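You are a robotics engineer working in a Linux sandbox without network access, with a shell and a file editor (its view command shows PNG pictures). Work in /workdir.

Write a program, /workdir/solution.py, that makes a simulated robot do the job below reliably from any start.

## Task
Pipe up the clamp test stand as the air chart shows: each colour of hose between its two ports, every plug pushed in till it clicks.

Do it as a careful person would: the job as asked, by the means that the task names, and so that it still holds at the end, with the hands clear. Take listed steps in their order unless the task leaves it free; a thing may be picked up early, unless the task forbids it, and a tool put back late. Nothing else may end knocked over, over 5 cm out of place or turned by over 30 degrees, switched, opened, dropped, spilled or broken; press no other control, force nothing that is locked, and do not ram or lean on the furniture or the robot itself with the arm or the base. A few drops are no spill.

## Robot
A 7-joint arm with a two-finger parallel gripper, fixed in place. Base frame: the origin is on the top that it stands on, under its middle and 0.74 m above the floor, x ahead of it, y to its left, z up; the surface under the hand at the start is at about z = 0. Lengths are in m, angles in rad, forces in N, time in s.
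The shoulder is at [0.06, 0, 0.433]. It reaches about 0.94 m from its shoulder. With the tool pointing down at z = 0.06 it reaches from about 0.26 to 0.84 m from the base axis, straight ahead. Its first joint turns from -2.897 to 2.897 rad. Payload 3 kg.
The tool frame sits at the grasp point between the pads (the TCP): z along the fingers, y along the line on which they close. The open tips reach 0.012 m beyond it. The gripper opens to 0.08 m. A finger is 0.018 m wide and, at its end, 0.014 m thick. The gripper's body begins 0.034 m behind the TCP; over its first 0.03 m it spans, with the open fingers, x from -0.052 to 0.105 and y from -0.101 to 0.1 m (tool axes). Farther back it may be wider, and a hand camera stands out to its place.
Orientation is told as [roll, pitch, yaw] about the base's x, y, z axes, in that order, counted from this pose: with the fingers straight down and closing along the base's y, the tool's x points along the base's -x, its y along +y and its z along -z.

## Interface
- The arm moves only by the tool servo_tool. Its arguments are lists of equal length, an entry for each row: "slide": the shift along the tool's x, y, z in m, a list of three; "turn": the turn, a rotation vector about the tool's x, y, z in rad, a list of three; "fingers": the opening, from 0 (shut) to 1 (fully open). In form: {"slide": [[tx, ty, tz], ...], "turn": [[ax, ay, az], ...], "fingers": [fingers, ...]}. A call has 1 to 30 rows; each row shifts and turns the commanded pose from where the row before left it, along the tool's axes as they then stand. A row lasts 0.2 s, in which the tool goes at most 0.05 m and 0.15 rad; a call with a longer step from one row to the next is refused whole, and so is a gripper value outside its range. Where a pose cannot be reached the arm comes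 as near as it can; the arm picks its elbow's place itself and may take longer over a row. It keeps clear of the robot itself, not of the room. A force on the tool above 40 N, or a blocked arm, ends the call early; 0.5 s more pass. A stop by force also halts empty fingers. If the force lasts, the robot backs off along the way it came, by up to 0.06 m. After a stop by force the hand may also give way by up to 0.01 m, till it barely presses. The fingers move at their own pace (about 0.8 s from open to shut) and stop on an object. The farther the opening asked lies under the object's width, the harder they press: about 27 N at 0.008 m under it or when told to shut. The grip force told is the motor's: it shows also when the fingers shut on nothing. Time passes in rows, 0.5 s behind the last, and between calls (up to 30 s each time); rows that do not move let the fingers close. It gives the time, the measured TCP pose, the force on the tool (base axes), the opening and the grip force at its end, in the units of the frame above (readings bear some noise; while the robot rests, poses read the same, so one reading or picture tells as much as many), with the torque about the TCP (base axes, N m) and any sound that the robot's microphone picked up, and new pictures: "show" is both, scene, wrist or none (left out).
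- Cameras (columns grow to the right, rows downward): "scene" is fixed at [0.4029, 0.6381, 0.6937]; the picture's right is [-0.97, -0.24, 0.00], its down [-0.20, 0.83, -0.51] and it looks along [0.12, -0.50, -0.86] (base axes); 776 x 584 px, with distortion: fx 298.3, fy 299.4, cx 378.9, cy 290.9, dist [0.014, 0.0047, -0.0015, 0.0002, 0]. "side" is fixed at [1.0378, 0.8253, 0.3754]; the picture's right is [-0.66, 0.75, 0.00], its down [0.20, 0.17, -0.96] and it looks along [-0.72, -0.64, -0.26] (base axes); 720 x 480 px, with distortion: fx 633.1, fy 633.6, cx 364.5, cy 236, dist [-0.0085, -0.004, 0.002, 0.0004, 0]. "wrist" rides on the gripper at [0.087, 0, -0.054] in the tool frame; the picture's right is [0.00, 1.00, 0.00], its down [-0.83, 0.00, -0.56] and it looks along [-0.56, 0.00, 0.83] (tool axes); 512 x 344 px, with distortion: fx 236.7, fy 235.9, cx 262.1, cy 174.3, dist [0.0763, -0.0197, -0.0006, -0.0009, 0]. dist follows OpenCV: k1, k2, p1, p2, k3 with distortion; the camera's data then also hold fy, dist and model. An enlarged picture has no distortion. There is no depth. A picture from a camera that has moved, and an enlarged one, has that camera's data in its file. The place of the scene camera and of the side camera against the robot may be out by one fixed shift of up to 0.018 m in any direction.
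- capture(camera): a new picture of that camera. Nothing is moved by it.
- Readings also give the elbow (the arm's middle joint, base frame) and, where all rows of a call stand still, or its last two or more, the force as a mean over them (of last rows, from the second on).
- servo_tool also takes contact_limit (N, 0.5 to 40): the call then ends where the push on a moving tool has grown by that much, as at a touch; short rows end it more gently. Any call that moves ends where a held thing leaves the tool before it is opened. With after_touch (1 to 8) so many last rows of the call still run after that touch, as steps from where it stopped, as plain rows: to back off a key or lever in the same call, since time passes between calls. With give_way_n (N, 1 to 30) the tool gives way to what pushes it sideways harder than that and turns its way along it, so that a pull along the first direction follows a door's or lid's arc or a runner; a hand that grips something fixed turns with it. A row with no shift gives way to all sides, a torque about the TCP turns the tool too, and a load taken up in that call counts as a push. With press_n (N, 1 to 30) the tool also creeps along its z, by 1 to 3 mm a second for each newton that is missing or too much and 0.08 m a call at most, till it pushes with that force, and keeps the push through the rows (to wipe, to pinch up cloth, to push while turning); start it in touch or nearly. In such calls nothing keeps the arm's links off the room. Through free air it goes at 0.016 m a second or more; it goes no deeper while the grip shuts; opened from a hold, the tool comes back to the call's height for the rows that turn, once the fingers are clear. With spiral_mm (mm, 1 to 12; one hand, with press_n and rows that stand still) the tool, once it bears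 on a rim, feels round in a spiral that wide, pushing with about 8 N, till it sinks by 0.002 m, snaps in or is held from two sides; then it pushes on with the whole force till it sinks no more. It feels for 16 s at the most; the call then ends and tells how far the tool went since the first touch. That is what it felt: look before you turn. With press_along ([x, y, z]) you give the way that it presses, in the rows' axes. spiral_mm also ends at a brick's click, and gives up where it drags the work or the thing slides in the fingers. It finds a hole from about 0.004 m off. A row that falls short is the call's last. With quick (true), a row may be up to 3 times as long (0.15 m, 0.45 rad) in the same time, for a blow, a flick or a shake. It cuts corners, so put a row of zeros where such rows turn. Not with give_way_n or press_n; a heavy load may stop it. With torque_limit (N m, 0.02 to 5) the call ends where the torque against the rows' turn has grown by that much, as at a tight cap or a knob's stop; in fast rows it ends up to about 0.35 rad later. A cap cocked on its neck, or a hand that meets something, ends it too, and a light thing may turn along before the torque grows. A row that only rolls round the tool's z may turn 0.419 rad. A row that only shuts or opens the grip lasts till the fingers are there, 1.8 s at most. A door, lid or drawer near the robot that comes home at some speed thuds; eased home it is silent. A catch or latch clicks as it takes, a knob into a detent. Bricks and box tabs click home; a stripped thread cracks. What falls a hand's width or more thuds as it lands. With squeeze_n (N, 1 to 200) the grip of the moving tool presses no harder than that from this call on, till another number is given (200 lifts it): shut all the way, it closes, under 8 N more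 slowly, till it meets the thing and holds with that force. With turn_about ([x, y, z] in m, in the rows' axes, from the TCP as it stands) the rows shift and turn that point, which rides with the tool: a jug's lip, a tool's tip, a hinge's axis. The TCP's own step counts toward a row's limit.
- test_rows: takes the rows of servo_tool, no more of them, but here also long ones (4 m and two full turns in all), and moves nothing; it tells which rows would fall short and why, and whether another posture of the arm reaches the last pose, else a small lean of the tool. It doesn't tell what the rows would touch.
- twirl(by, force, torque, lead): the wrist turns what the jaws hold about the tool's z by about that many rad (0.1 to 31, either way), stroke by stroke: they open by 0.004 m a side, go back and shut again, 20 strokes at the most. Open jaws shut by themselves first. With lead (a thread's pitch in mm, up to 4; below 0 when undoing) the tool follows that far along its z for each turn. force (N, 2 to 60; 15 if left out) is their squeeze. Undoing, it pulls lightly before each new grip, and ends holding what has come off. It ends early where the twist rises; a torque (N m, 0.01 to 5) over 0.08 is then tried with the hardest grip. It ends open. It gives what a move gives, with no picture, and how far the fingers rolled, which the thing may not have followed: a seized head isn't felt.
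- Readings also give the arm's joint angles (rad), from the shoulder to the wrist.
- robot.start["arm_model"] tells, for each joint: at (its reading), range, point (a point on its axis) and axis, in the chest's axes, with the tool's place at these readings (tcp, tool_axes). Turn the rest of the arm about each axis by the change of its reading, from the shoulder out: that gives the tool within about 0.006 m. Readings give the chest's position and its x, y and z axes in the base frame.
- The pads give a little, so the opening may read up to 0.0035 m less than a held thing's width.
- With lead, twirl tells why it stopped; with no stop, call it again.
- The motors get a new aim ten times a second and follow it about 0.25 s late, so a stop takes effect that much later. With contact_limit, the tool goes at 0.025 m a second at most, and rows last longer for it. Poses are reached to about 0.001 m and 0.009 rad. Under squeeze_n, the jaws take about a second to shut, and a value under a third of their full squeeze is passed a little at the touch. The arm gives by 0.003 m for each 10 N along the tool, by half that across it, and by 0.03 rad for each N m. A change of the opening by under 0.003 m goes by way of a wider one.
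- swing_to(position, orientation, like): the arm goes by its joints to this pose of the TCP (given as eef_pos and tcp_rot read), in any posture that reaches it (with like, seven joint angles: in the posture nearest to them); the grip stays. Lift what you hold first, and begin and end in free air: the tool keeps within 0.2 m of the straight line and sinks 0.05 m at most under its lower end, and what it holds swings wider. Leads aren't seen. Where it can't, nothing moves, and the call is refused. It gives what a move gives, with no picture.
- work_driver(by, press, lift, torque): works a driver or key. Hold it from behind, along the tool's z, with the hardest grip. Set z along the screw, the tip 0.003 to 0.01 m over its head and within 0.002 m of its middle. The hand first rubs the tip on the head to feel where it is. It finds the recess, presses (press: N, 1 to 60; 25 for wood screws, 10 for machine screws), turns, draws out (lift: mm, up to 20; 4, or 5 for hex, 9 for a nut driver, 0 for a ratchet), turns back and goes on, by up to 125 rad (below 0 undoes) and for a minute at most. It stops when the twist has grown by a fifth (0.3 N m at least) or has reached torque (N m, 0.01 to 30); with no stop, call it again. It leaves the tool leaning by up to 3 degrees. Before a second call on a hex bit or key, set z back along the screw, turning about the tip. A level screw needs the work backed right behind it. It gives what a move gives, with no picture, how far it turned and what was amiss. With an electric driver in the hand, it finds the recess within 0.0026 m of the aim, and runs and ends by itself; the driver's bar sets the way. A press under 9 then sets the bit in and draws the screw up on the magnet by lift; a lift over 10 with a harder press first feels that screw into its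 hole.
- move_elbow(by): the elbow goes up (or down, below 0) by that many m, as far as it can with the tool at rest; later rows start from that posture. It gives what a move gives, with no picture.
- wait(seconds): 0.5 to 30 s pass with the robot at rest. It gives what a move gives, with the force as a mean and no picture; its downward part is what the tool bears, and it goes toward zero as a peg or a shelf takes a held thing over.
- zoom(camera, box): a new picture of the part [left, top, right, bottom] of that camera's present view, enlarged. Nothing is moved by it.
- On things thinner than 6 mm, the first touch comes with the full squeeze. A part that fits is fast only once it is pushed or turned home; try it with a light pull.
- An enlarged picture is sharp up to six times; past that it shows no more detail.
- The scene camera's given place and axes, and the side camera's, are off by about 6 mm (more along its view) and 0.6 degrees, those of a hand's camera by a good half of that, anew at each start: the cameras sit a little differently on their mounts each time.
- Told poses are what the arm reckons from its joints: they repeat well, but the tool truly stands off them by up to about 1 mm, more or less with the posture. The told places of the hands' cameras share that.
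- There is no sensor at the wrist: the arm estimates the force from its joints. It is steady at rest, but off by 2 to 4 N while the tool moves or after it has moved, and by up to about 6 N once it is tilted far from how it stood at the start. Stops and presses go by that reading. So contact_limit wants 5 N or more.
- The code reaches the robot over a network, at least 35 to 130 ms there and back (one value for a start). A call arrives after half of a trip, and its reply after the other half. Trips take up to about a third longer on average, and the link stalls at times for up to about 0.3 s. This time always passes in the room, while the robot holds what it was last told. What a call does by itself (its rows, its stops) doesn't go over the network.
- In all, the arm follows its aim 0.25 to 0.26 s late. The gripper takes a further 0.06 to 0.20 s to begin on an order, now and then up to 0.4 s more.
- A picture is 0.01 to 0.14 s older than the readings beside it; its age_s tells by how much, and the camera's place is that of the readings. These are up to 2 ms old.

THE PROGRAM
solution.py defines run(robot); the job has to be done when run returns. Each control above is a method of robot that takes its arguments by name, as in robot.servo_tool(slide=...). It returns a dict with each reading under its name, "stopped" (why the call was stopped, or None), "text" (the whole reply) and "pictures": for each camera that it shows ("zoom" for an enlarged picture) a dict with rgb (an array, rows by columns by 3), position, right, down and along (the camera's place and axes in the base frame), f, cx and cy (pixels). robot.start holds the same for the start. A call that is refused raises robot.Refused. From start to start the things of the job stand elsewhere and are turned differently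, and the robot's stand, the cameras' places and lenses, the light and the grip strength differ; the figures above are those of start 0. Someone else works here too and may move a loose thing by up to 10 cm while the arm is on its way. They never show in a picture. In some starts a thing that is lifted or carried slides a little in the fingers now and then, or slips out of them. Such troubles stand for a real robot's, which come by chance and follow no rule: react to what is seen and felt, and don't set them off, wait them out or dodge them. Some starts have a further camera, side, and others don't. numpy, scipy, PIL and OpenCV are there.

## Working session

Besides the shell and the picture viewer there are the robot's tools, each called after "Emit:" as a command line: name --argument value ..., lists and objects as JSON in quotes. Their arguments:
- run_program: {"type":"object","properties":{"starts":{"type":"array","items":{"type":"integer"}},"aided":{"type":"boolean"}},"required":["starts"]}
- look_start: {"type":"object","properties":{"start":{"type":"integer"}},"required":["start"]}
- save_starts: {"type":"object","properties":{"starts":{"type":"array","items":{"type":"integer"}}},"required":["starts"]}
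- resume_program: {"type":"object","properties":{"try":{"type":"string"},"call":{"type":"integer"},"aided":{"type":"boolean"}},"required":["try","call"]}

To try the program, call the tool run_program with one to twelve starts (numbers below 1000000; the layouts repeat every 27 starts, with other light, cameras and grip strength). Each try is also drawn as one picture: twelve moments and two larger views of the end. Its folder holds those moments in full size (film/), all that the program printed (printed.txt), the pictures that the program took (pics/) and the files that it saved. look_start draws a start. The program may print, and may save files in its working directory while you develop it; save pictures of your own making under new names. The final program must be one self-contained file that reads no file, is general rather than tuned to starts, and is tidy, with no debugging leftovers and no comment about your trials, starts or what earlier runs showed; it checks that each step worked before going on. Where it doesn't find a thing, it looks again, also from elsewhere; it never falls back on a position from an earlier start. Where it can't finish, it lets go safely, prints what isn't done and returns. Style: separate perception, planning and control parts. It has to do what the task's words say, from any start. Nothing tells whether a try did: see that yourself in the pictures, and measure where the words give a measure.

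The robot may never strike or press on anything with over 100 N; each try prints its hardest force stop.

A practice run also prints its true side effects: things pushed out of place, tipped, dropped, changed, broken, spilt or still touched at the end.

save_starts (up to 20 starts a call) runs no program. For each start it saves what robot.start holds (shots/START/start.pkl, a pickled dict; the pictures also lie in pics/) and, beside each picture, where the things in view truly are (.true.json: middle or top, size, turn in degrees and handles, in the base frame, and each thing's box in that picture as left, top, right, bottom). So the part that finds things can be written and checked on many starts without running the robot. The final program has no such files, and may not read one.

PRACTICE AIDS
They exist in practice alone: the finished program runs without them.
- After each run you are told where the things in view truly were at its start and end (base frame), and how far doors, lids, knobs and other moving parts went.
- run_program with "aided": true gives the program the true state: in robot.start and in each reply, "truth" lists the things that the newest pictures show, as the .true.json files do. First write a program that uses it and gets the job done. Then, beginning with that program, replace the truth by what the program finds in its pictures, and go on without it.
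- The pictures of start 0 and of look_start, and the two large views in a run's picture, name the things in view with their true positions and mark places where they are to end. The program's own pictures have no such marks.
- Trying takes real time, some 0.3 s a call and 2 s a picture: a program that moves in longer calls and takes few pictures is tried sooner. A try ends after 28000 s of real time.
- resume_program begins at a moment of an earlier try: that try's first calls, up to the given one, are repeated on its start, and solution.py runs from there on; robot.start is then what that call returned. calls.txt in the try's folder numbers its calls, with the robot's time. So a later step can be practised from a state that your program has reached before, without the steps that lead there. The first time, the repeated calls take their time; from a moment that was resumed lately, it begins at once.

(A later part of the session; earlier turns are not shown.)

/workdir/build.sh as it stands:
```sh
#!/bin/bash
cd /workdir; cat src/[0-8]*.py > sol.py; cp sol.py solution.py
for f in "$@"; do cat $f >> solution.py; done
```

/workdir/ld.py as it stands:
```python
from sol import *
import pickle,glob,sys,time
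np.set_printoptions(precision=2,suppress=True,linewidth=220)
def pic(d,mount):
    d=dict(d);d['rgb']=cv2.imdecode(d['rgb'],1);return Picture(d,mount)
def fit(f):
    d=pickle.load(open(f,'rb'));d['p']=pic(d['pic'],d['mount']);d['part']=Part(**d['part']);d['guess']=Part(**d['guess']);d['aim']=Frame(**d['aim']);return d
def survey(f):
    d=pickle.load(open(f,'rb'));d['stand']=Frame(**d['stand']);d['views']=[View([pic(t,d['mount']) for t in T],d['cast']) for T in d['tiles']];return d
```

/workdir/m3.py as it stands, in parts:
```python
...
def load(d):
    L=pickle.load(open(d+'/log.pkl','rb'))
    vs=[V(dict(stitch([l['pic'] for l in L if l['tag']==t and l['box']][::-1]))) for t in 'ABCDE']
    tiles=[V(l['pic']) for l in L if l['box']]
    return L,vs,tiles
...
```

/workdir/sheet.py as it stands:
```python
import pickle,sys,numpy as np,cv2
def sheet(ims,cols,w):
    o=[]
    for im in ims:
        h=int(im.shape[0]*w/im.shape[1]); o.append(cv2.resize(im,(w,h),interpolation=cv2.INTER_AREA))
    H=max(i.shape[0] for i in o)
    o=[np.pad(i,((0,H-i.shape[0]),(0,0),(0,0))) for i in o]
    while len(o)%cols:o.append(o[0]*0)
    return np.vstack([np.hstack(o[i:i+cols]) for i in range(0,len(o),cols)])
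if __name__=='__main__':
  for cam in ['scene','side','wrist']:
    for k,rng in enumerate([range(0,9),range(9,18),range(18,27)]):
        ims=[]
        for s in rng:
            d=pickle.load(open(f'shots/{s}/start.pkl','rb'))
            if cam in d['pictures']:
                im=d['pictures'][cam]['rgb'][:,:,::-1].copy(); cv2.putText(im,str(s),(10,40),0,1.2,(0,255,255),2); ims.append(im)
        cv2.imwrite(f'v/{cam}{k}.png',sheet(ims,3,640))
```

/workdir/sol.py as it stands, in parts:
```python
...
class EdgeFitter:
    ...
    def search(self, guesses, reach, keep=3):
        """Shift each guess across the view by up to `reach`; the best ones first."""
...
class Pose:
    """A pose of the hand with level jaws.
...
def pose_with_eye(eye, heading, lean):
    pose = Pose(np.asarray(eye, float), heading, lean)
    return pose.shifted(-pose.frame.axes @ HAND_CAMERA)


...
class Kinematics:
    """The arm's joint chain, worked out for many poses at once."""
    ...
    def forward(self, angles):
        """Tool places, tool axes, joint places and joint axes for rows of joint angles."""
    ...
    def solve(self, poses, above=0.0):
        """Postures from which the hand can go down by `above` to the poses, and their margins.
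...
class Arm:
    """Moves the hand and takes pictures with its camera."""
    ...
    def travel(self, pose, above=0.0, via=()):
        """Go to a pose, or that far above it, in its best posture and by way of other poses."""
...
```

Emit:
run_program --starts '[0,26,1,3,4,5]' --aided true

```text
start 0: the program ran to its end; ended at 1298 s after 1060 calls; force stops 1, the hardest at 40 N; side effects: pressed on test bench lamp with the arm or base; picture: runs/009_start0/film.png
truly, at the start (base frame, m): green air hose middle [0.388, 0.358, 0.004]; green air plug middle [0.609, 0.367, 0.007], turned -87.0 degrees; green air plug middle [0.168, 0.343, 0.007], turned -87.0 degrees; black air hose middle [0.412, 0.282, 0.004]; black air plug middle [0.629, 0.319, 0.007], turned -80.0 degrees; black air plug middle [0.196, 0.238, 0.007], turned -79.0 degrees; red air hose middle [0.339, 0.302, 0.004]; red air plug middle [0.559, 0.32, 0.007], turned -85.0 degrees; red air plug middle [0.119, 0.289, 0.007], turned -86.0 degrees; yellow air hose middle [0.54, 0.242, 0.004]; yellow air plug middle [0.761, 0.243, 0.007], turned -89.0 degrees; yellow air plug middle [0.32, 0.234, 0.007], turned -88.0 degrees; blue air hose middle [0.301, 0.217, 0.004]; blue air plug middle [0.522, 0.211, 0.007], turned -92.0 degrees; blue air plug middle [0.081, 0.23, 0.007], turned -93.0 degrees
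truly, at the end (base frame, m): green air hose middle [0.389, 0.357, 0.004]; green air plug middle [0.609, 0.367, 0.007], turned -88.0 degrees; green air plug middle [0.169, 0.343, 0.007], turned -84.0 degrees; black air hose middle [0.589, 0.099, 0.076]; black air plug middle [0.662, 0.041, 0.08], turned 34.0 degrees; black air plug middle [0.43, 0.126, 0.068], turned -76.0 degrees; red air hose middle [0.625, 0.129, 0.083]; red air plug middle [0.642, 0.133, 0.068], turned 72.0 degrees; red air plug middle [0.514, 0.127, 0.068], turned 58.0 degrees; yellow air hose middle [0.344, 0.245, 0.007]; yellow air plug middle [0.433, 0.253, 0.008], turned -108.0 degrees; yellow air plug middle [0.212, 0.238, 0.008], turned -12.0 degrees; blue air hose middle [0.571, 0.102, 0.099]; blue air plug middle [0.472, 0.127, 0.068], turned -89.0 degrees; blue air plug middle [0.573, 0.041, 0.08], turned 152.0 degrees; air chart middle [0.446, -0.106, 0.133], turned -180.0 degrees
With the yellow hose: the arm was stopped on its way.
With the yellow hose: the arm was stopped on its way.
With the yellow hose: the arm was stopped on its way.
With the yellow hose: the arm was stopped on its way.
With the yellow hose: the arm was stopped on its way.
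With the yellow hose: the arm was stopped on its way.
With the yellow hose: the arm was stopped on its way.
With the yellow hose: the arm was stopped on its way.
Not done: no plug in valve LIFT, valve DROP, pin unit UP, pin unit DOWN.

start 26: the program ran to its end; ended at 1105 s after 1033 calls; force stops 0; side effects: none; picture: runs/009_start26/film.png
truly, at the start (base frame, m): green air hose middle [0.486, 0.392, 0.004]; green air plug middle [0.704, 0.368, 0.007], turned -88.0 degrees; green air plug middle [0.267, 0.41, 0.007], turned -95.0 degrees; black air hose middle [0.502, 0.378, 0.004]; black air plug middle [0.718, 0.41, 0.007], turned -89.0 degrees; black air plug middle [0.284, 0.344, 0.007], turned -85.0 degrees; red air hose middle [0.508, 0.265, 0.007]; red air plug middle [0.723, 0.308, 0.007], turned -86.0 degrees; red air plug middle [0.306, 0.18, 0.017], turned -58.0 degrees; yellow air hose middle [0.624, 0.295, 0.004]; yellow air plug middle [0.844, 0.291, 0.007], turned -91.0 degrees; yellow air plug middle [0.403, 0.296, 0.007], turned -90.0 degrees; blue air hose middle [0.408, 0.271, 0.004]; blue air plug middle [0.628, 0.254, 0.007], turned -94.0 degrees; blue air plug middle [0.188, 0.292, 0.007], turned -93.0 degrees; air chart middle [0.392, -0.084, 0.133], turned 177.0 degrees
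truly, at the end (base frame, m): green air hose middle [0.307, 0.122, 0.067]; green air plug middle [0.327, 0.116, 0.08], turned -40.0 degrees; green air plug middle [0.337, 0.288, 0.007], turned -19.0 degrees; black air hose middle [0.636, 0.154, 0.086]; black air plug middle [0.48, 0.177, 0.068], turned 16.0 degrees; black air plug middle [0.712, 0.091, 0.08], turned -88.0 degrees; red air hose middle [0.503, 0.255, 0.007]; red air plug middle [0.717, 0.308, 0.007], turned -74.0 degrees; red air plug middle [0.299, 0.18, 0.017], turned -56.0 degrees; yellow air hose middle [0.265, 0.139, 0.046]; yellow air plug middle [0.396, 0.177, 0.068], turned 52.0 degrees; yellow air plug middle [0.238, 0.116, 0.08], turned -179.0 degrees; blue air hose middle [0.546, 0.077, 0.096]; blue air plug middle [0.522, 0.177, 0.068], turned 78.0 degrees; blue air plug middle [0.623, 0.091, 0.08], turned 153.0 degrees; air chart middle [0.392, -0.084, 0.133], turned 177.0 degrees
With the yellow hose: there is no room to take the plug.
With the yellow hose: there is no room to take the plug.
With the yellow hose: the plug is not properly in the fingers.
With the yellow hose: the plug did not go into valve DROP.
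With the yellow hose: the fingers missed the hose.
With the yellow hose: the plug has turned too far in the fingers.
Not done: no plug in valve SUPPLY, valve LIFT, regulator AIR.

start 1: the program ran to its end; ended at 1294 s after 1024 calls; force stops 2, the hardest at 40 N; side effects: none; picture: runs/009_start1/film.png
truly, at the start (base frame, m): green air hose middle [0.321, 0.373, 0.004]; green air plug middle [0.541, 0.381, 0.007], turned -88.0 degrees; green air plug middle [0.1, 0.361, 0.007], turned -87.0 degrees; black air hose middle [0.515, 0.373, 0.003]; black air plug middle [0.731, 0.327, 0.007], turned -102.0 degrees; black air plug middle [0.298, 0.413, 0.007], turned -101.0 degrees; red air hose middle [0.349, 0.308, 0.004]; red air plug middle [0.57, 0.316, 0.007], turned -88.0 degrees; red air plug middle [0.129, 0.306, 0.007], turned -89.0 degrees; yellow air hose middle [0.504, 0.276, 0.004]; yellow air plug middle [0.724, 0.263, 0.007], turned -93.0 degrees; yellow air plug middle [0.283, 0.282, 0.007], turned -92.0 degrees; blue air hose middle [0.318, 0.258, 0.004]; blue air plug middle [0.538, 0.253, 0.007], turned -92.0 degrees; blue air plug middle [0.097, 0.269, 0.007], turned -92.0 degrees; air chart middle [0.438, -0.073, 0.133], turned 178.0 degrees
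truly, at the end (base frame, m): green air hose middle [0.23, 0.177, 0.051]; green air plug middle [0.277, 0.116, 0.08], turned -33.0 degrees; green air plug middle [0.211, 0.367, 0.007], turned 89.0 degrees; black air hose middle [0.587, 0.159, 0.095]; black air plug middle [0.662, 0.091, 0.08], turned 33.0 degrees; black air plug middle [0.43, 0.177, 0.068], turned -131.0 degrees; red air hose middle [0.628, 0.194, 0.079]; red air plug middle [0.642, 0.183, 0.068], turned 77.0 degrees; red air plug middle [0.514, 0.177, 0.068], turned 90.0 degrees; yellow air hose middle [0.513, 0.332, 0.008]; yellow air plug middle [0.616, 0.38, 0.008], turned 16.0 degrees; yellow air plug middle [0.431, 0.267, 0.007], turned -22.0 degrees; blue air hose middle [0.523, 0.116, 0.095]; blue air plug middle [0.573, 0.091, 0.081], turned -27.0 degrees; blue air plug middle [0.472, 0.176, 0.07], turned 64.0 degrees
With the yellow hose: the arm was stopped on its way.
With the yellow hose: the arm was stopped on its way.
With the yellow hose: the arm was stopped on its way.
With the yellow hose: the arm was stopped on its way.
With the yellow hose: the arm was stopped on its way.
Not done: no plug in valve LIFT, valve DROP, pin unit DOWN.

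start 3: the program ran to its end; ended at 1071 s after 920 calls; force stops 0; side effects: none; picture: runs/009_start3/film.png
truly, at the start (base frame, m): green air hose middle [0.437, 0.319, 0.003]; green air plug middle [0.655, 0.313, 0.007], turned -81.0 degrees; green air plug middle [0.218, 0.339, 0.007], turned -90.0 degrees; black air hose middle [0.642, 0.26, 0.005]; black air plug middle [0.852, 0.209, 0.007], turned -90.0 degrees; black air plug middle [0.432, 0.301, 0.007], turned -84.0 degrees; red air hose middle [0.393, 0.319, 0.005]; red air plug middle [0.608, 0.35, 0.007], turned -94.0 degrees; red air plug middle [0.18, 0.264, 0.007], turned -80.0 degrees; yellow air hose middle [0.579, 0.241, 0.004]; yellow air plug middle [0.797, 0.271, 0.007], turned -79.0 degrees; yellow air plug middle [0.36, 0.244, 0.007], turned -100.0 degrees; blue air hose middle [0.307, 0.219, 0.004]; blue air plug middle [0.527, 0.204, 0.007], turned -94.0 degrees; blue air plug middle [0.087, 0.239, 0.007], turned -95.0 degrees; air chart middle [0.513, -0.124, 0.133], turned 176.0 degrees
truly, at the end (base frame, m): green air hose middle [0.433, 0.319, 0.004]; green air plug middle [0.652, 0.312, 0.007], turned -86.0 degrees; green air plug middle [0.214, 0.34, 0.007], turned -95.0 degrees; black air hose middle [0.582, 0.081, 0.096]; black air plug middle [0.43, 0.127, 0.068], turned -40.0 degrees; black air plug middle [0.662, 0.041, 0.08], turned -91.0 degrees; red air hose middle [0.561, 0.167, 0.061]; red air plug middle [0.514, 0.128, 0.069], turned -86.0 degrees; red air plug middle [0.642, 0.133, 0.068], turned -173.0 degrees; yellow air hose middle [0.439, 0.171, 0.032]; yellow air plug middle [0.602, 0.274, 0.007], turned -160.0 degrees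; yellow air plug middle [0.257, 0.131, 0.02], turned -124.0 degrees; blue air hose middle [0.482, 0.127, 0.084]; blue air plug middle [0.573, 0.041, 0.08], turned -27.0 degrees; blue air plug middle [0.517, 0.276, 0.007], turned 148.0 degrees; air chart middle [0.513, -0.124, 0.133], turned 176.0 degrees
With the yellow hose: something is in the way of the fingers.
With the yellow hose: something is in the way of the fingers.
With the yellow hose: the arm was stopped on its way.
With the yellow hose: the arm was stopped on its way.
Not done: no plug in valve GRIP, valve LIFT, valve DROP, pin unit UP, pin unit DOWN.

start 4: the program ran to its end; ended at 789 s after 704 calls; force stops 0; side effects: none; picture: runs/009_start4/film.png
truly, at the start (base frame, m): green air hose middle [0.262, 0.34, 0.004]; green air plug middle [0.479, 0.378, 0.007], turned -80.0 degrees; green air plug middle [0.046, 0.296, 0.007], turned -79.0 degrees; black air hose middle [0.458, 0.277, 0.004]; black air plug middle [0.678, 0.263, 0.007], turned -93.0 degrees; black air plug middle [0.238, 0.283, 0.007], turned -89.0 degrees; red air hose middle [0.358, 0.312, 0.004]; red air plug middle [0.573, 0.358, 0.007], turned -73.0 degrees; red air plug middle [0.139, 0.291, 0.007], turned -87.0 degrees; yellow air hose middle [0.617, 0.303, 0.005]; yellow air plug middle [0.833, 0.34, 0.007], turned -86.0 degrees; yellow air plug middle [0.406, 0.24, 0.007], turned -70.0 degrees; blue air hose middle [0.38, 0.255, 0.004]; blue air plug middle [0.601, 0.255, 0.007], turned -90.0 degrees; blue air plug middle [0.159, 0.255, 0.007], turned -91.0 degrees
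truly, at the end (base frame, m): green air hose middle [0.366, 0.184, 0.066]; green air plug middle [0.327, 0.116, 0.08], turned -40.0 degrees; green air plug middle [0.438, 0.177, 0.068], turned -89.0 degrees; black air hose middle [0.586, 0.179, 0.094]; black air plug middle [0.48, 0.177, 0.069], turned -104.0 degrees; black air plug middle [0.712, 0.091, 0.081], turned -56.0 degrees; red air hose middle [0.671, 0.198, 0.068]; red air plug middle [0.692, 0.183, 0.068], turned 76.0 degrees; red air plug middle [0.564, 0.177, 0.07], turned 91.0 degrees; yellow air hose middle [0.298, 0.123, 0.083]; yellow air plug middle [0.238, 0.116, 0.081], turned 2.0 degrees; yellow air plug middle [0.396, 0.177, 0.069], turned -75.0 degrees; blue air hose middle [0.568, 0.076, 0.082]; blue air plug middle [0.522, 0.177, 0.068], turned 156.0 degrees; blue air plug middle [0.623, 0.091, 0.08], turned 160.0 degrees
All ten plugs have clicked in.

start 5: the program ran to its end; ended at 1077 s after 957 calls; force stops 0; side effects: none; picture: runs/009_start5/film.png
truly, at the start (base frame, m): green air hose middle [0.377, 0.394, 0.004]; green air plug middle [0.597, 0.406, 0.007], turned -86.0 degrees; green air plug middle [0.157, 0.376, 0.007], turned -86.0 degrees; black air hose middle [0.593, 0.369, 0.004]; black air plug middle [0.813, 0.385, 0.007], turned -85.0 degrees; black air plug middle [0.373, 0.346, 0.007], turned -85.0 degrees; red air hose middle [0.365, 0.303, 0.004]; red air plug middle [0.585, 0.314, 0.007], turned -87.0 degrees; red air plug middle [0.144, 0.297, 0.007], turned -88.0 degrees; yellow air hose middle [0.597, 0.279, 0.004]; yellow air plug middle [0.816, 0.261, 0.007], turned -94.0 degrees; yellow air plug middle [0.376, 0.292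, 0.007], turned -94.0 degrees; blue air hose middle [0.396, 0.252, 0.004]; blue air plug middle [0.616, 0.256, 0.007], turned -89.0 degrees; blue air plug middle [0.175, 0.253, 0.007], turned -90.0 degrees; air chart middle [0.457, -0.069, 0.133], turned 178.0 degrees
truly, at the end (base frame, m): green air hose middle [0.351, 0.14, 0.075]; green air plug middle [0.327, 0.116, 0.08], turned -44.0 degrees; green air plug middle [0.438, 0.177, 0.068], turned -31.0 degrees; black air hose middle [0.632, 0.149, 0.078]; black air plug middle [0.48, 0.177, 0.068], turned -40.0 degrees; black air plug middle [0.712, 0.091, 0.08], turned -87.0 degrees; red air hose middle [0.623, 0.115, 0.079]; red air plug middle [0.564, 0.177, 0.068], turned 32.0 degrees; red air plug middle [0.692, 0.183, 0.068], turned 161.0 degrees; yellow air hose middle [0.272, 0.139, 0.046]; yellow air plug middle [0.396, 0.177, 0.068], turned 72.0 degrees; yellow air plug middle [0.238, 0.116, 0.08], turned -178.0 degrees; blue air hose middle [0.537, 0.076, 0.108]; blue air plug middle [0.522, 0.177, 0.069], turned 91.0 degrees; blue air plug middle [0.623, 0.091, 0.08], turned 61.0 degrees
With the blue hose: the plug did not go into clamp CLOSE.
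With the blue hose: the plug is not where it was seen.
All ten plugs have clicked in.
```

```bash
cd /workdir; for s in 0 1 3 26; do echo == $s; grep -E "STOP|REFUSED|OFF" runs/009_start$s/log.txt | grep -v "servo.*touch" | cut -c1-220 | awk '{k=$4$5$6; if(!(k in S))print; S[k]=1}' | head -14; done
```

```text
== 0
 146.9 c140     servo [0.6439, 0.2994, 0.1376] h252 l-0 F [2.2, -4.5, -0.5] w 0.0027 OFF 0.024 STOP stopped in row 7: the force on the tool changed by as much as was asked; the commanded pose now lies on the ro
 207.1 c192     servo [0.4239, 0.1335, 0.0892] h136 l-47 F [-0.6, 1.3, 0.0] w 0.013  STOP stopped in row 5: the force on the tool changed by as much as was asked; the commanded pose now lies on the ro
 212.4 c197     servo [0.4228, 0.1354, 0.0896] h136 l-47 F [0.8, 0.5, 0.9] w 0.013  STOP stopped in row 6: the force on the tool changed by as much as was asked; the commanded pose now lies on the ro
 293.8 c262     servo [0.6364, 0.1409, 0.0887] h128 l-46 F [0.7, -0.5, 1.3] w 0.0147  STOP stopped in row 5: the force on the tool changed by as much as was asked; the commanded pose now lies on the ro
 401.3 c365     servo [0.2803, 0.219, 0.0126] h357 l-0 F [0.4, 0.0, 1.4] w 0.008  STOP stopped in row 1: the force on the tool passed its limit at 40 N (the readings are from after the stop); the c
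 631.0 c553     servo [0.3584, 0.2349, 0.0125] h333 l-0 F [0.1, -0.1, 2.0] w 0.026  STOP stopped in row 8: the force on the tool changed by as much as was asked; the commanded pose now lies on the ro
 709.5 c605     swing [0.26, 0.1358, 0.3061] h387 l-26 F [1.2, -2.2, 0.3] w 0.0132 OFF 0.140 STOP the arm was blocked; the commanded pose is now the measured one
 723.1 c612     servo [0.4326, 0.2558, 0.0227] h104 l44 F [1.2, 3.9, 1.7] w 0.013  STOP stopped in row 2: the force on the tool changed by as much as was asked; the commanded pose now lies on the ro
 777.1 c659     swing [0.2608, 0.1369, 0.3075] h387 l-27 F [0.5, -1.4, -1.5] w 0.0145 OFF 0.141 STOP the arm was blocked; the commanded pose is now the measured one
 790.1 c666     servo [0.4331, 0.2423, 0.0375] h105 l44 F [1.7, 0.9, 3.5] w 0.0145 OFF 0.018 STOP stopped in row 2: the force on the tool changed by as much as was asked; the commanded pose now lies on the ro
 846.4 c713     swing [0.2566, 0.1302, 0.2953] h386 l-36 F [1.0, -0.9, 0.7] w 0.0145 OFF 0.126 STOP the arm was blocked; the commanded pose is now the measured one
 859.2 c720     servo [0.433, 0.242, 0.0377] h104 l44 F [0.4, 1.4, 3.3] w 0.0145 OFF 0.018 STOP stopped in row 2: the force on the tool changed by as much as was asked; the commanded pose now lies on the ro
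 962.0 c804     swing [0.2605, 0.132, 0.302] h386 l-28 F [0.7, -1.7, -0.5] w 0.015 OFF 0.135 STOP the arm was blocked (forearm on something outside); the commanded pose is now the measured one
 975.5 c811     servo [0.4326, 0.2556, 0.0234] h104 l45 F [-0.9, 1.7, 2.3] w 0.015  STOP stopped in row 2: the force on the tool changed by as much as was asked; the commanded pose now lies on the ro
== 1
 292.3 c268     servo [0.4223, 0.1841, 0.0878] h140 l-46 F [2.1, 0.5, -0.4] w 0.013  STOP stopped in row 5: the force on the tool changed by as much as was asked; the commanded pose now lies on the ro
 297.9 c273     servo [0.4212, 0.1845, 0.0874] h140 l-50 F [1.3, 0.9, -0.4] w 0.013  STOP stopped in row 6: the force on the tool changed by as much as was asked; the commanded pose now lies on the ro
 590.7 c508     servo [0.307, 0.2783, 0.0128] h360 l0 F [-0.3, -0.2, -0.4] w 0.0255  STOP stopped in row 8: the force on the tool passed its limit at 40 N (the readings are from after the stop); the c
 661.9 c560     swing [0.2463, 0.2285, 0.3706] h388 l-12 F [1.0, -1.0, -1.6] w 0.0148 OFF 0.208 STOP the arm was blocked; the commanded pose is now the measured one
 726.7 c612     swing [0.2472, 0.2261, 0.3714] h388 l-13 F [0.9, 0.0, -1.0] w 0.0148 OFF 0.208 STOP the arm was blocked; the commanded pose is now the measured one
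 772.2 c652     servo [0.3025, 0.3171, 0.0124] h356 l0 F [0.5, -0.8, -0.4] w 0.0183  STOP stopped in row 1: the force on the tool passed its limit at 40 N (the readings are from after the stop); the c
 850.0 c703     swing [0.2597, 0.2181, 0.3701] h387 l-17 F [1.3, -0.2, 0.3] w 0.0146 OFF 0.204 STOP the arm was blocked; the commanded pose is now the measured one
 913.1 c754     swing [0.2581, 0.2182, 0.3673] h387 l-15 F [1.0, -0.4, 0.9] w 0.013 OFF 0.203 STOP the arm was blocked; the commanded pose is now the measured one
 986.6 c807     swing [0.2605, 0.2151, 0.367] h387 l-17 F [-0.4, -0.4, -1.0] w 0.0129 OFF 0.201 STOP the arm was blocked (forearm on something outside); the commanded pose is now the measured one
1202.9 c977     servo [0.2179, 0.2298, 0.0252] h250 l25 F [1.8, 0.1, -1.0] w 0.0265  STOP stopped in row 9: the force on the tool changed by as much as was asked; the commanded pose now lies on the ro
1232.2 c984     servo [0.2516, 0.2055, 0.2597] h256 l-1 F [0.5, -0.3, -1.1] w 0.0216 OFF 0.040  out of reach, approached as far as the arm can: row 10 (row 10: joint 5, 6 at its end (1 is at the shoulder); 
== 3
 175.4 c174     servo [0.448, 0.2452, 0.0158] h327 l0 F [-0.2, 0.4, 3.8] w 0.0262  STOP stopped in row 9: the force on the tool changed by as much as was asked; the commanded pose now lies on the ro
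 498.6 c441     servo [0.5803, 0.3252, 0.1388] h285 l0 F [4.1, -6.9, -0.4] w 0.0125  STOP stopped in row 8: the force on the tool changed by as much as was asked; the commanded pose now lies on the ro
 590.7 c533     servo [0.7964, 0.2722, 0.0288] h368 l44 F [0.7, -0.8, 0.7] w 0.026 OFF 0.014 STOP stopped in row 6: the arm was blocked (forearm on something outside); the commanded pose is now the measured o
 619.6 c568     servo [0.7975, 0.2723, 0.0292] h368 l44 F [1.2, 0.1, 0.2] w 0.0258 OFF 0.015 STOP stopped in row 5: the arm was blocked (forearm on something outside); the commanded pose is now the measured o
 724.3 c654     swing [0.2637, 0.1439, 0.3409] h389 l-17 F [0.4, -0.6, 1.1] w 0.0148 OFF 0.172 STOP the arm was blocked; the commanded pose is now the measured one
 880.8 c780     swing [0.2582, 0.1443, 0.3266] h388 l-20 F [-0.5, 0.4, 1.3] w 0.0148 OFF 0.159 STOP the arm was blocked; the commanded pose is now the measured one
1053.0 c913     servo [0.511, 0.1627, 0.0542] h265 l0 F [0.4, 0.5, 1.1] w 0.0256  STOP stopped in row 9: the force on the tool changed by as much as was asked; the commanded pose now lies on the ro
1062.6 c917     servo [0.5077, 0.2082, 0.1347] h268 l0 F [0.8, -7.0, -5.3] w 0.0035 OFF 0.101 STOP stopped in row 2: the force on the tool changed by as much as was asked; the commanded pose now lies on the ro
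1065.8 c918     servo [0.5162, 0.2251, 0.0866] h274 l0 F [0.6, -8.3, 1.1] w 0.0035 OFF 0.074 STOP stopped in row 4: the force on the tool changed by as much as was asked; the commanded pose now lies on the ro
== 26
 598.3 c573     servo [0.244, 0.1261, 0.1019] h424 l-45 F [0.3, 0.3, 2.4] w 0.0147  STOP stopped in row 4: the force on the tool changed by as much as was asked; the commanded pose now lies on the ro
 603.0 c578     servo [0.2441, 0.127, 0.1019] h424 l-44 F [2.4, -0.8, 2.4] w 0.0147  STOP stopped in row 5: the force on the tool changed by as much as was asked; the commanded pose now lies on the ro
 657.3 c624     servo [0.2317, 0.38, 0.1386] h271 l0 F [-0.3, -3.4, -2.3] w 0.0027  STOP stopped in row 6: the force on the tool changed by as much as was asked; the commanded pose now lies on the ro
 714.1 c674     servo [0.3943, 0.189, 0.0863] h100 l-66 F [2.8, -0.3, 4.0] w 0.0129  STOP stopped in row 6: the force on the tool changed by as much as was asked; the commanded pose now lies on the ro
 719.4 c679     servo [0.3937, 0.1909, 0.0865] h100 l-66 F [2.9, 0.8, 4.1] w 0.0129  STOP stopped in row 6: the force on the tool changed by as much as was asked; the commanded pose now lies on the ro
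 724.9 c684     servo [0.3948, 0.1876, 0.0858] h100 l-67 F [3.0, -0.2, 4.1] w 0.0129  STOP stopped in row 6: the force on the tool changed by as much as was asked; the commanded pose now lies on the ro
 747.4 c700     servo [0.2074, 0.3819, 0.0292] h97 l45 F [0.2, -1.1, 0.9] w 0.0129  STOP stopped in row 2: the force on the tool changed by as much as was asked; the commanded pose now lies on the ro
 795.9 c750     servo [0.3932, 0.1866, 0.0893] h108 l-58 F [1.5, -0.3, 3.6] w 0.0132  STOP stopped in row 5: the force on the tool changed by as much as was asked; the commanded pose now lies on the ro
 800.8 c755     servo [0.3928, 0.1879, 0.0896] h108 l-58 F [2.4, 0.8, 3.5] w 0.0132  STOP stopped in row 5: the force on the tool changed by as much as was asked; the commanded pose now lies on the ro
 806.0 c760     servo [0.3943, 0.1853, 0.0892] h108 l-58 F [2.6, -0.2, 4.0] w 0.0132  STOP stopped in row 6: the force on the tool changed by as much as was asked; the commanded pose now lies on the ro
 811.3 c765     servo [0.3921, 0.1898, 0.0897] h108 l-58 F [2.7, 0.6, 3.0] w 0.0132  STOP stopped in row 5: the force on the tool changed by as much as was asked; the commanded pose now lies on the ro
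 834.4 c781     servo [0.2317, 0.3691, 0.0209] h91 l45 F [0.0, -0.4, 2.0] w 0.0132  STOP stopped in row 2: the force on the tool changed by as much as was asked; the commanded pose now lies on the ro
 865.7 c815     servo [0.243, 0.3506, 0.0262] h237 l0 F [0.5, -1.9, 2.3] w 0.0264 OFF 0.013 STOP stopped in row 5: the force on the tool changed by as much as was asked; the commanded pose now lies on the ro
 923.7 c871     servo [0.2075, 0.3817, 0.0231] h97 l45 F [-0.2, -1.6, 3.8] w 0.0129  STOP stopped in row 2: the force on the tool changed by as much as was asked; the commanded pose now lies on the ro
```

View /workdir/runs/009_start0/film.png

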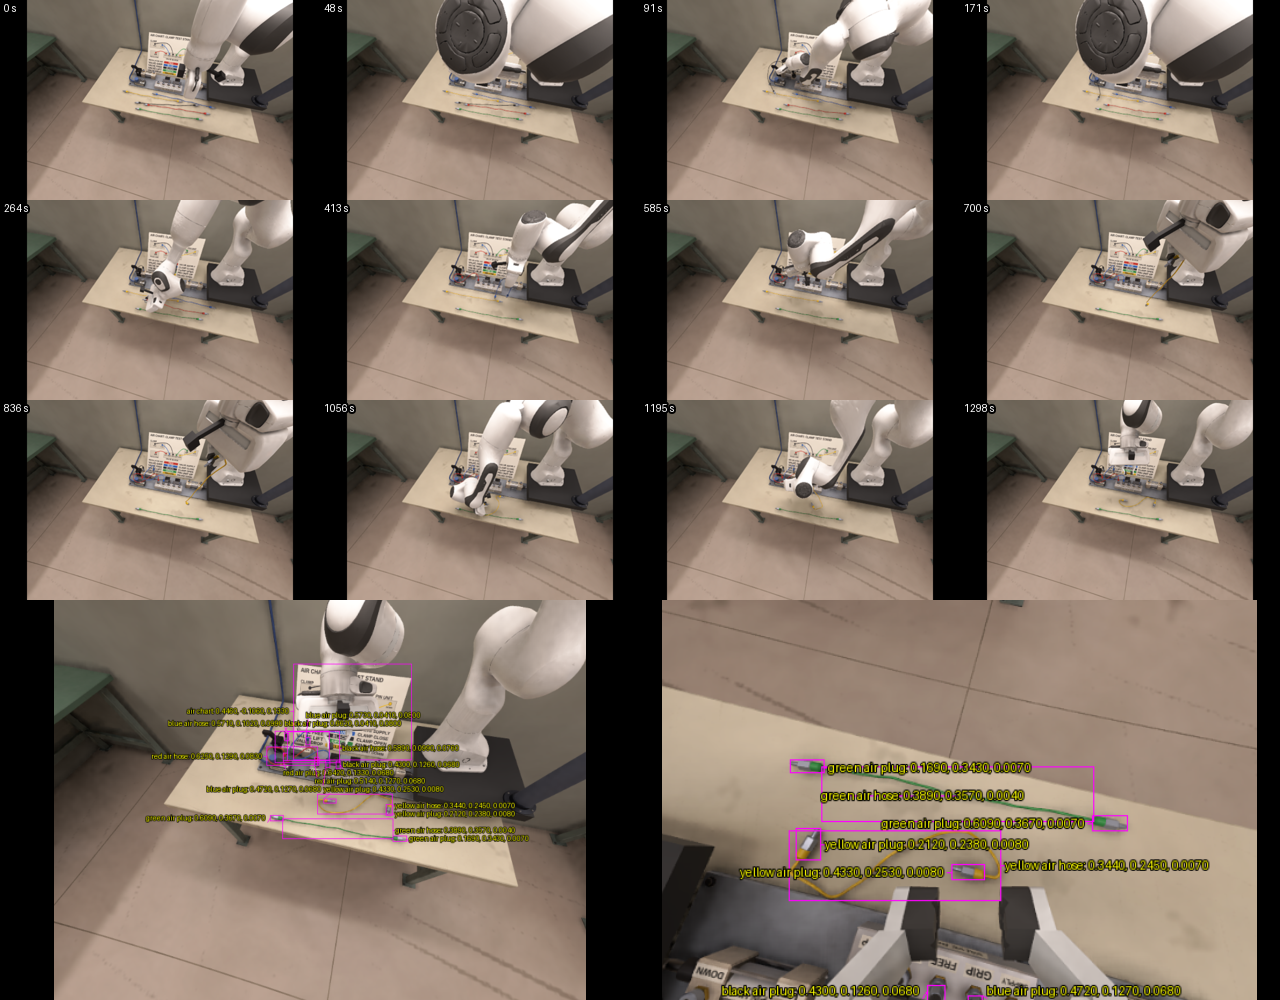

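```bash
cd /workdir && grep -il lamp shots/*/pics/*.true.json | head -3; ls shots/*/pics/*side.png | wc -l; python - <<'E'
import cv2,glob
from sheet import sheet
cv2.imwrite('v/a.png',sheet([cv2.imread(f) for f in sorted(glob.glob('shots/*/pics/*side.png'))[:6]],3,620))
E
grep -B8 -m1 "was blocked" runs/009_start0/log.txt | cut -c1-170; grep -B7 -m1 "was blocked" runs/009_start1/log.txt | cut -c1-170; grep -h "truth hang" runs/009_start[45]/log.txt | cut -c1-120 | head -12
```

```text
40
 692.9 c598     swing [0.4149, 0.2529, 0.3245] h190 l-11 F [0.9, -0.1, 0.5] w 0.0147  
 694.9 c599     swing [0.4611, 0.197, 0.49] h245 l-7 F [0.2, -0.2, 0.9] w 0.0147  
 698.2 c600     swing [0.2997, 0.3578, 0.4902] h392 l0 F [0.5, -0.3, 2.1] w 0.0147  
 699.8 c601     servo [0.2997, 0.3578, 0.49] h392 l-0 F [0.9, -0.2, 0.1] w 0.0147  
 699.8 c602 truth hang [0.297, 0.302, 0.108] tool [-32.   45.1 382.1] 85.0 11
 699.8 c602 truth hang [0.3, 0.358, 0.478] tool [ 0.4 -0.  12. ] 139.0 47
 702.9 c603     servo [0.3002, 0.3574, 0.42] h392 l-0 F [-1.2, -0.3, -0.1] w 0.0147  
 706.1 c604     servo [0.2631, 0.2229, 0.3796] h392 l-0 F [-1.1, -0.3, 0.7] w 0.0147  
 709.5 c605     swing [0.26, 0.1358, 0.3061] h387 l-26 F [1.2, -2.2, 0.3] w 0.0132 OFF 0.140 STOP the arm was blocked; the commanded pose is now the measured one
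 648.5 c554     swing [0.6222, 0.2763, 0.4901] h236 l-3 F [1.1, -0.5, -2.3] w 0.0148  
 651.9 c555     swing [0.217, 0.4106, 0.49] h392 l0 F [1.1, -1.1, -0.5] w 0.0148  
 653.5 c556     servo [0.2171, 0.4106, 0.4901] h392 l0 F [1.7, 0.6, 0.6] w 0.0148  
 653.5 c557 truth hang [0.177, 0.351, 0.108] tool [-66.4  29.9 381.9] 88.0 6
 653.5 c557 truth hang [0.217, 0.411, 0.478] tool [ 0.1 -0.4 12.1] 143.0 46
 656.7 c558     servo [0.217, 0.4107, 0.4199] h392 l0 F [1.4, -0.7, -0.3] w 0.0148  
 660.0 c559     servo [0.2215, 0.271, 0.3802] h392 l0 F [1.5, 0.2, -0.5] w 0.0148  
 661.9 c560     swing [0.2463, 0.2285, 0.3706] h388 l-12 F [1.0, -1.0, -1.6] w 0.0148 OFF 0.208 STOP the arm was blocked; the commanded pose is now the measured one
  78.0 c87 truth hang [0.431, 0.394, 0.479] tool [-0.9 -0.3 11. ] 69.0 47
  78.0 c87 truth hang [0.387, 0.344, 0.115] tool [ -5.8 -67.6 374.8] 48.0 16
 206.0 c202 truth hang [0.276, 0.427, 0.478] tool [-1.1 -0.6 11.8] -4.0 44
 206.0 c202 truth hang [0.345, 0.353, 0.118] tool [-38.2  93.8 371.7] -34.0 15
 390.9 c350 truth hang [0.321, 0.429, 0.478] tool [ 0.1 -0.2 12.1] -45.0 44
 390.9 c350 truth hang [0.146, 0.304, 0.152] tool [-183.5 -113.4  337.7] -10.0 26
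 566.7 c495 truth hang [0.533, 0.329, 0.112] tool [ -7.5 -68.2 377.7] -147.0 13
 566.7 c495 truth hang [0.558, 0.391, 0.476] tool [-0.2 -0.3 14. ] -91.0 45
 692.3 c607 truth hang [0.506, 0.352, 0.108] tool [-64.7 -31.7 382. ] -124.0 5
 692.3 c607 truth hang [0.501, 0.423, 0.478] tool [ 0.6 -0.1 12.3] -172.0 45
  71.5 c86 truth hang [0.624, 0.363, 0.107] tool [-57.3 -15.1 382.2] -144.0 2
  71.5 c86 truth hang [0.581, 0.404, 0.477] tool [-0.1 -0.1 12.2] -95.0 44
```

View /workdir/v/a.png

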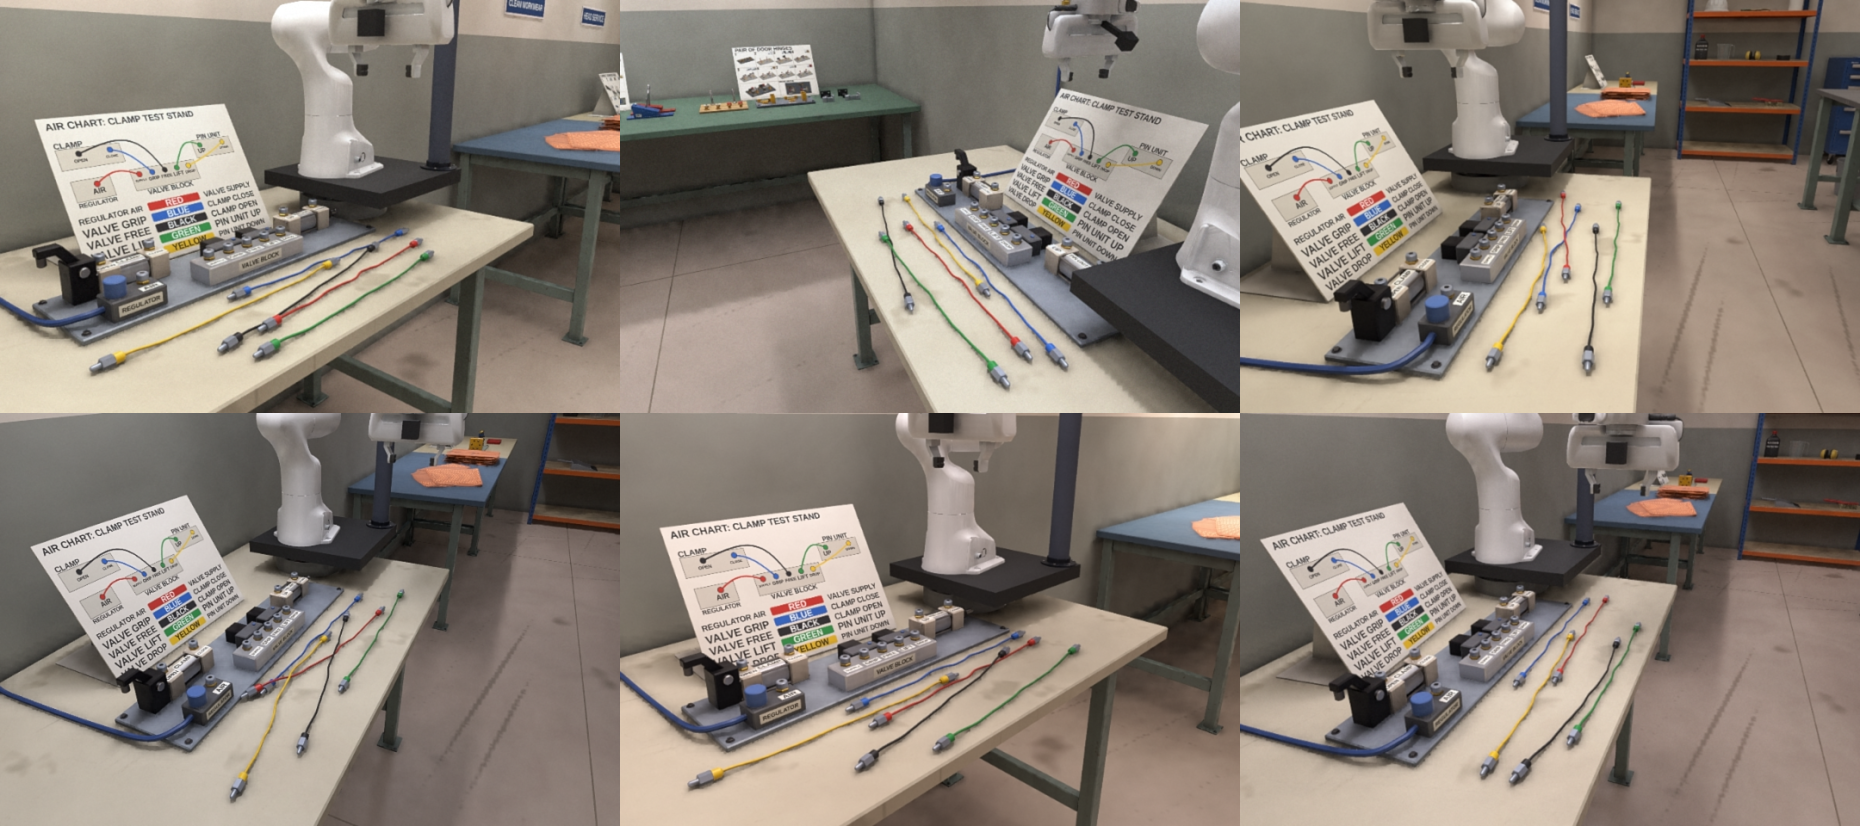

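```bash
cd /workdir && grep -m1 "insertion yellow" runs/009_start[01]/log.txt | cut -c1-220; cat > k4.py <<'E'
from ld import *
K=Kinematics(pickle.load(open('shots/0/start.pkl','rb')))
for p in [Pose(np.array([.196,.072,.088]),392,-45),Pose(np.array([.196,.122,.088]),392,-45),Pose(np.array([.196,.072,.088]),420,-45),Pose(np.array([.246,.122,.088]),424,-45),Pose(np.array([.263,.223,.38]),392,0),Pose(np.array([.797,.272,.016]),368,44),Pose(np.array([.70,.37,.016]),360,45),Pose(np.array([.25,.35,.016]),90,45),Pose(np.array([.65,.05,.088]),152,-45)]:
    q,m=K.solve([p],.024);P=K.forward(q)[2][0];print(p.tip,p.heading,q[0],m,'elbow',P[3],'wrist',P[4])
E
python k4.py; cat > tails/look.py <<'E'

def run(robot):
    arm=Arm(robot);ims=[]
    for eye,h,l in [((.45,.35,.5),270,90),((.45,.35,.55),270,135),((.45,.35,.6),270,165),((.5,.35,.55),225,130)]:
        try:
            arm.travel(pose_with_eye(eye,h,l));ims.append(robot.capture(camera='wrist')['pictures']['wrist']['rgb'][:,:,::-1])
        except Setback as e: print(e)
    cv2.imwrite('look.png',np.hstack(ims))
E
./build.sh tails/look.py
```

```text
runs/009_start0/log.txt: 687.1 c596 < insertion yellow Part([-0.0012  0.0007  0.0122] [ 0.708 -0.005  0.706]) pin unit DOWN 71.046 -> Pose([0.1963 0.0718 0.0878] h392 l-45.1)
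runs/009_start1/log.txt: 643.0 c551 < insertion yellow Part([-0.0013 -0.0004  0.0125] [ 0.694 -0.001  0.72 ]) pin unit DOWN 172.753 -> Pose([0.1959 0.1205 0.0881] h392 l-43.9)
[0.2  0.07 0.09] 392 [ 2.03 -1.13 -2.06  2.77 -1.19  1.46 -2.31] [0.27] elbow [ 0.26 -0.24  0.53] wrist [0.32 0.07 0.3 ]
[0.2  0.12 0.09] 392 [ 2.21 -1.18 -2.05  2.7  -1.12  1.43 -2.22] [0.34] elbow [ 0.3  -0.2   0.52] wrist [0.33 0.12 0.3 ]
[0.2  0.07 0.09] 420 [ 2.23 -1.15 -2.03  2.79 -1.32  1.62 -2.48] [0.25] elbow [ 0.3  -0.19  0.53] wrist [0.29 0.13 0.31]
[0.25 0.12 0.09] 424 [ 0.23  0.41  0.43  2.69 -0.59  0.93 -3.  ] [0.34] elbow [0.24 0.08 0.69] wrist [0.29 0.19 0.32]
[0.26 0.22 0.38] 392 [ 1.12 -0.81 -0.28  2.83 -0.23  1.12 -2.67] [0.16] elbow [ 0.   -0.17  0.71] wrist [0.22 0.15 0.61]
[0.8  0.27 0.02] 368 [ 0.63  1.36 -0.4   1.33 -0.1  -0.23 -2.49] [0.29] elbow [0.34 0.17 0.42] wrist [0.61 0.19 0.14]
[0.7  0.37 0.02] 360 [ 1.14  1.38 -0.73  1.56 -0.17 -0.15 -1.85] [0.28] elbow [0.25 0.27 0.43] wrist [0.54 0.29 0.17]
[0.25 0.35 0.02] 90 [ 0.72  0.67  0.18  2.51  2.53  0.74 -0.14] [0.32] elbow [0.25 0.18 0.63] wrist [0.26 0.27 0.25]
[0.65 0.05 0.09] 152 [ 0.91  1.01 -0.61  2.23  0.49 -0.42  0.65] [0.14] elbow [0.28 0.21 0.54] wrist [0.45 0.1  0.21]
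```

Emit:
run_program --starts '[0]' --aided true

```text
start 0: the program ran to its end; ended at 8 s after 7 calls; force stops 0; side effects: none; picture: runs/010_start0/film.png
truly, at the start (base frame, m): green air hose middle [0.388, 0.358, 0.004]; green air plug middle [0.609, 0.367, 0.007], turned -87.0 degrees; green air plug middle [0.168, 0.343, 0.007], turned -87.0 degrees; black air hose middle [0.412, 0.282, 0.004]; black air plug middle [0.629, 0.319, 0.007], turned -80.0 degrees; black air plug middle [0.196, 0.238, 0.007], turned -79.0 degrees; red air hose middle [0.339, 0.302, 0.004]; red air plug middle [0.559, 0.32, 0.007], turned -85.0 degrees; red air plug middle [0.119, 0.289, 0.007], turned -86.0 degrees; yellow air hose middle [0.54, 0.242, 0.004]; yellow air plug middle [0.761, 0.243, 0.007], turned -89.0 degrees; yellow air plug middle [0.32, 0.234, 0.007], turned -88.0 degrees; blue air hose middle [0.301, 0.217, 0.004]; blue air plug middle [0.522, 0.211, 0.007], turned -92.0 degrees; blue air plug middle [0.081, 0.23, 0.007], turned -93.0 degrees
truly, at the end (base frame, m): green air hose middle [0.388, 0.358, 0.004]; green air plug middle [0.609, 0.367, 0.007], turned -87.0 degrees; green air plug middle [0.168, 0.343, 0.007], turned -87.0 degrees; black air hose middle [0.412, 0.282, 0.004]; black air plug middle [0.629, 0.319, 0.007], turned -80.0 degrees; black air plug middle [0.196, 0.238, 0.007], turned -79.0 degrees; red air hose middle [0.339, 0.302, 0.004]; red air plug middle [0.559, 0.32, 0.007], turned -85.0 degrees; red air plug middle [0.119, 0.289, 0.007], turned -86.0 degrees; yellow air hose middle [0.54, 0.242, 0.004]; yellow air plug middle [0.761, 0.243, 0.007], turned -89.0 degrees; yellow air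 plug middle [0.32, 0.234, 0.007], turned -88.0 degrees; blue air hose middle [0.301, 0.217, 0.004]; blue air plug middle [0.522, 0.211, 0.007], turned -92.0 degrees; blue air plug middle [0.081, 0.23, 0.007], turned -93.0 degrees
solution.py:1589: UserWarning: Gimbal lock detected. Setting third angle to zero since it is not possible to uniquely determine all angles.
  arm.travel(pose_with_eye(eye,h,l));ims.append(robot.capture(camera='wrist')['pictures']['wrist']['rgb'][:,:,::-1])
the arm found no way
```

View /workdir/runs/010_start0/look.png

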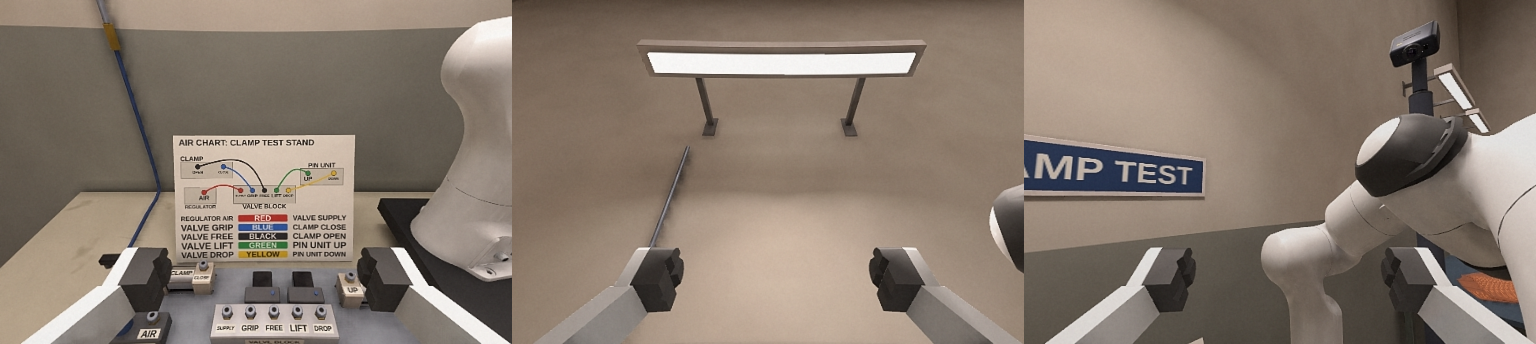

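```bash
cd /workdir && cat > sh.py <<'E'
import sys,glob,cv2
from sheet import sheet
# usage: sh.py cols w pattern...
def rd(f):
    im=cv2.imread(f)
    if f.split('/')[-1][0] in 'sr': im=im[:,int(im.shape[1]*.1):int(im.shape[1]*.92)]
    return im
ims=[rd(f) for p in sys.argv[3:] for f in sorted(glob.glob('runs/'+p))]
cv2.imwrite('v/a.png',sheet(ims,int(sys.argv[1]),int(sys.argv[2])))
E
python sh.py 4 490 '009_start4/r*.jpg' '009_start26/r1[0-2].jpg' '009_start26/r1[7-9].jpg' '009_start26/r20.jpg'
cat > ev.py <<'E'
import sys,re,glob
# one line per step
for f in sorted(sum((glob.glob('runs/%s/log.txt'%p) for p in sys.argv[1:]),[])):
    out=[];n=0
    for l in open(f):
        m=re.search(r'survey (\d+)',l)
        if m:n=int(m[1])
        m=re.search(r'next_grasp.*Grasp\((\S+) (\w+) .*(plug|PINCH)',l)
        if m: out.append('%d:%s%s'%(n,m[2][:3],'~' if m[3]=='PINCH' else ''))
        elif '< enter' in l: out[-1]+='+' if 'True' in l else '-'
        elif 'heard' in l and out: out[-1]+='*' if 'snap' in l else '[thud]' if 'thud' in l else '[?]'
        elif '!!' in l and out and not out[-1].endswith(')'): out[-1]+='(%s)'%l.split('!! ')[1].strip()[:42]
        if out and ('passed its limit' in l): out[-1]+='[F40@%s]'%l.split()[1]
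        if out and ('blocked' in l): out[-1]+='[BLK@%s]'%l.split()[1]
        if out and ('REFUSED' in l): out[-1]+='[REF@%s]'%l.split()[1]
    print(f.split('/')[1],' '.join(out))
E
python ev.py '009_start[45]' 009_start26; python ev.py '009_start[013]' | cut -c1-260
```

```text
009_start26 1:bla+* 2:bla~ 3:bla~ 4:bla~ 5:bla+* 6:yel(take_plug there is no room to take the plu) 7:blu+* 8:blu~ 9:blu+* 10:yel(take_plug there is no room to take the plu) 11:yel~ 12:yel--+* 13:yel~ 14:yel--+(sight the plug is not properly in the fing) 15:yel----+(plug_in the plug did not go into valve DRO) 16:yel~(take_hose the fingers missed the hose) 17:yel(plug_in the plug has turned too far in the) 18:yel~ 19:yel+* 20:gre--+*
009_start4 1:red+* 2:red+* 3:yel+* 4:yel~ 5:yel+* 6:gre+* 7:gre~ 8:gre+* 9:bla+* 10:bla+* 11:blu+* 12:blu+*
009_start5 1:bla+* 2:bla+* 3:red--+* 4:red~ 5:red+* 6:blu--+--(plug_in the plug did not go into clamp CLO) 7:blu+* 8:blu(take_plug the plug is not where it was see) 9:blu~ 10:blu+* 11:yel~ 12:yel+* 13:yel~ 14:yel+* 15:gre+* 16:gre~ 17:gre--+*
009_start0 1:bla+* 2:bla~ 3:bla--+* 4:red-+* 5:red+* 6:blu~[F40@c365] 7:blu+* 8:blu~ 9:blu+* 10:yel~ 11:yel[BLK@c605](plug_in the arm was stopped on its way) 12:yel[BLK@c659](plug_in the arm was stopped on its way) 13:yel[BLK@c713](plug_in the arm was stopped 
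009_start1 1:red+* 2:red+* 3:bla+* 4:bla--+* 5:blu~ 6:blu+* 7:blu~ 8:blu+* 9:yel~[F40@c508] 10:yel[BLK@c560](plug_in the arm was stopped on its way) 11:yel[BLK@c612](plug_in the arm was stopped on its way) 12:yel~[F40@c652] 13:yel[BLK@c703](plug_in the arm was
009_start3 1:red+* 2:red~ 3:red~ 4:red~ 5:red~ 6:red~ 7:red+* 8:bla+* 9:bla~ 10:bla+* 11:yel[BLK@c533](take_plug something is in the way of the f) 12:yel[BLK@c568](take_plug something is in the way of the f) 13:yel~ 14:yel[BLK@c654](plug_in the arm was stopped
```

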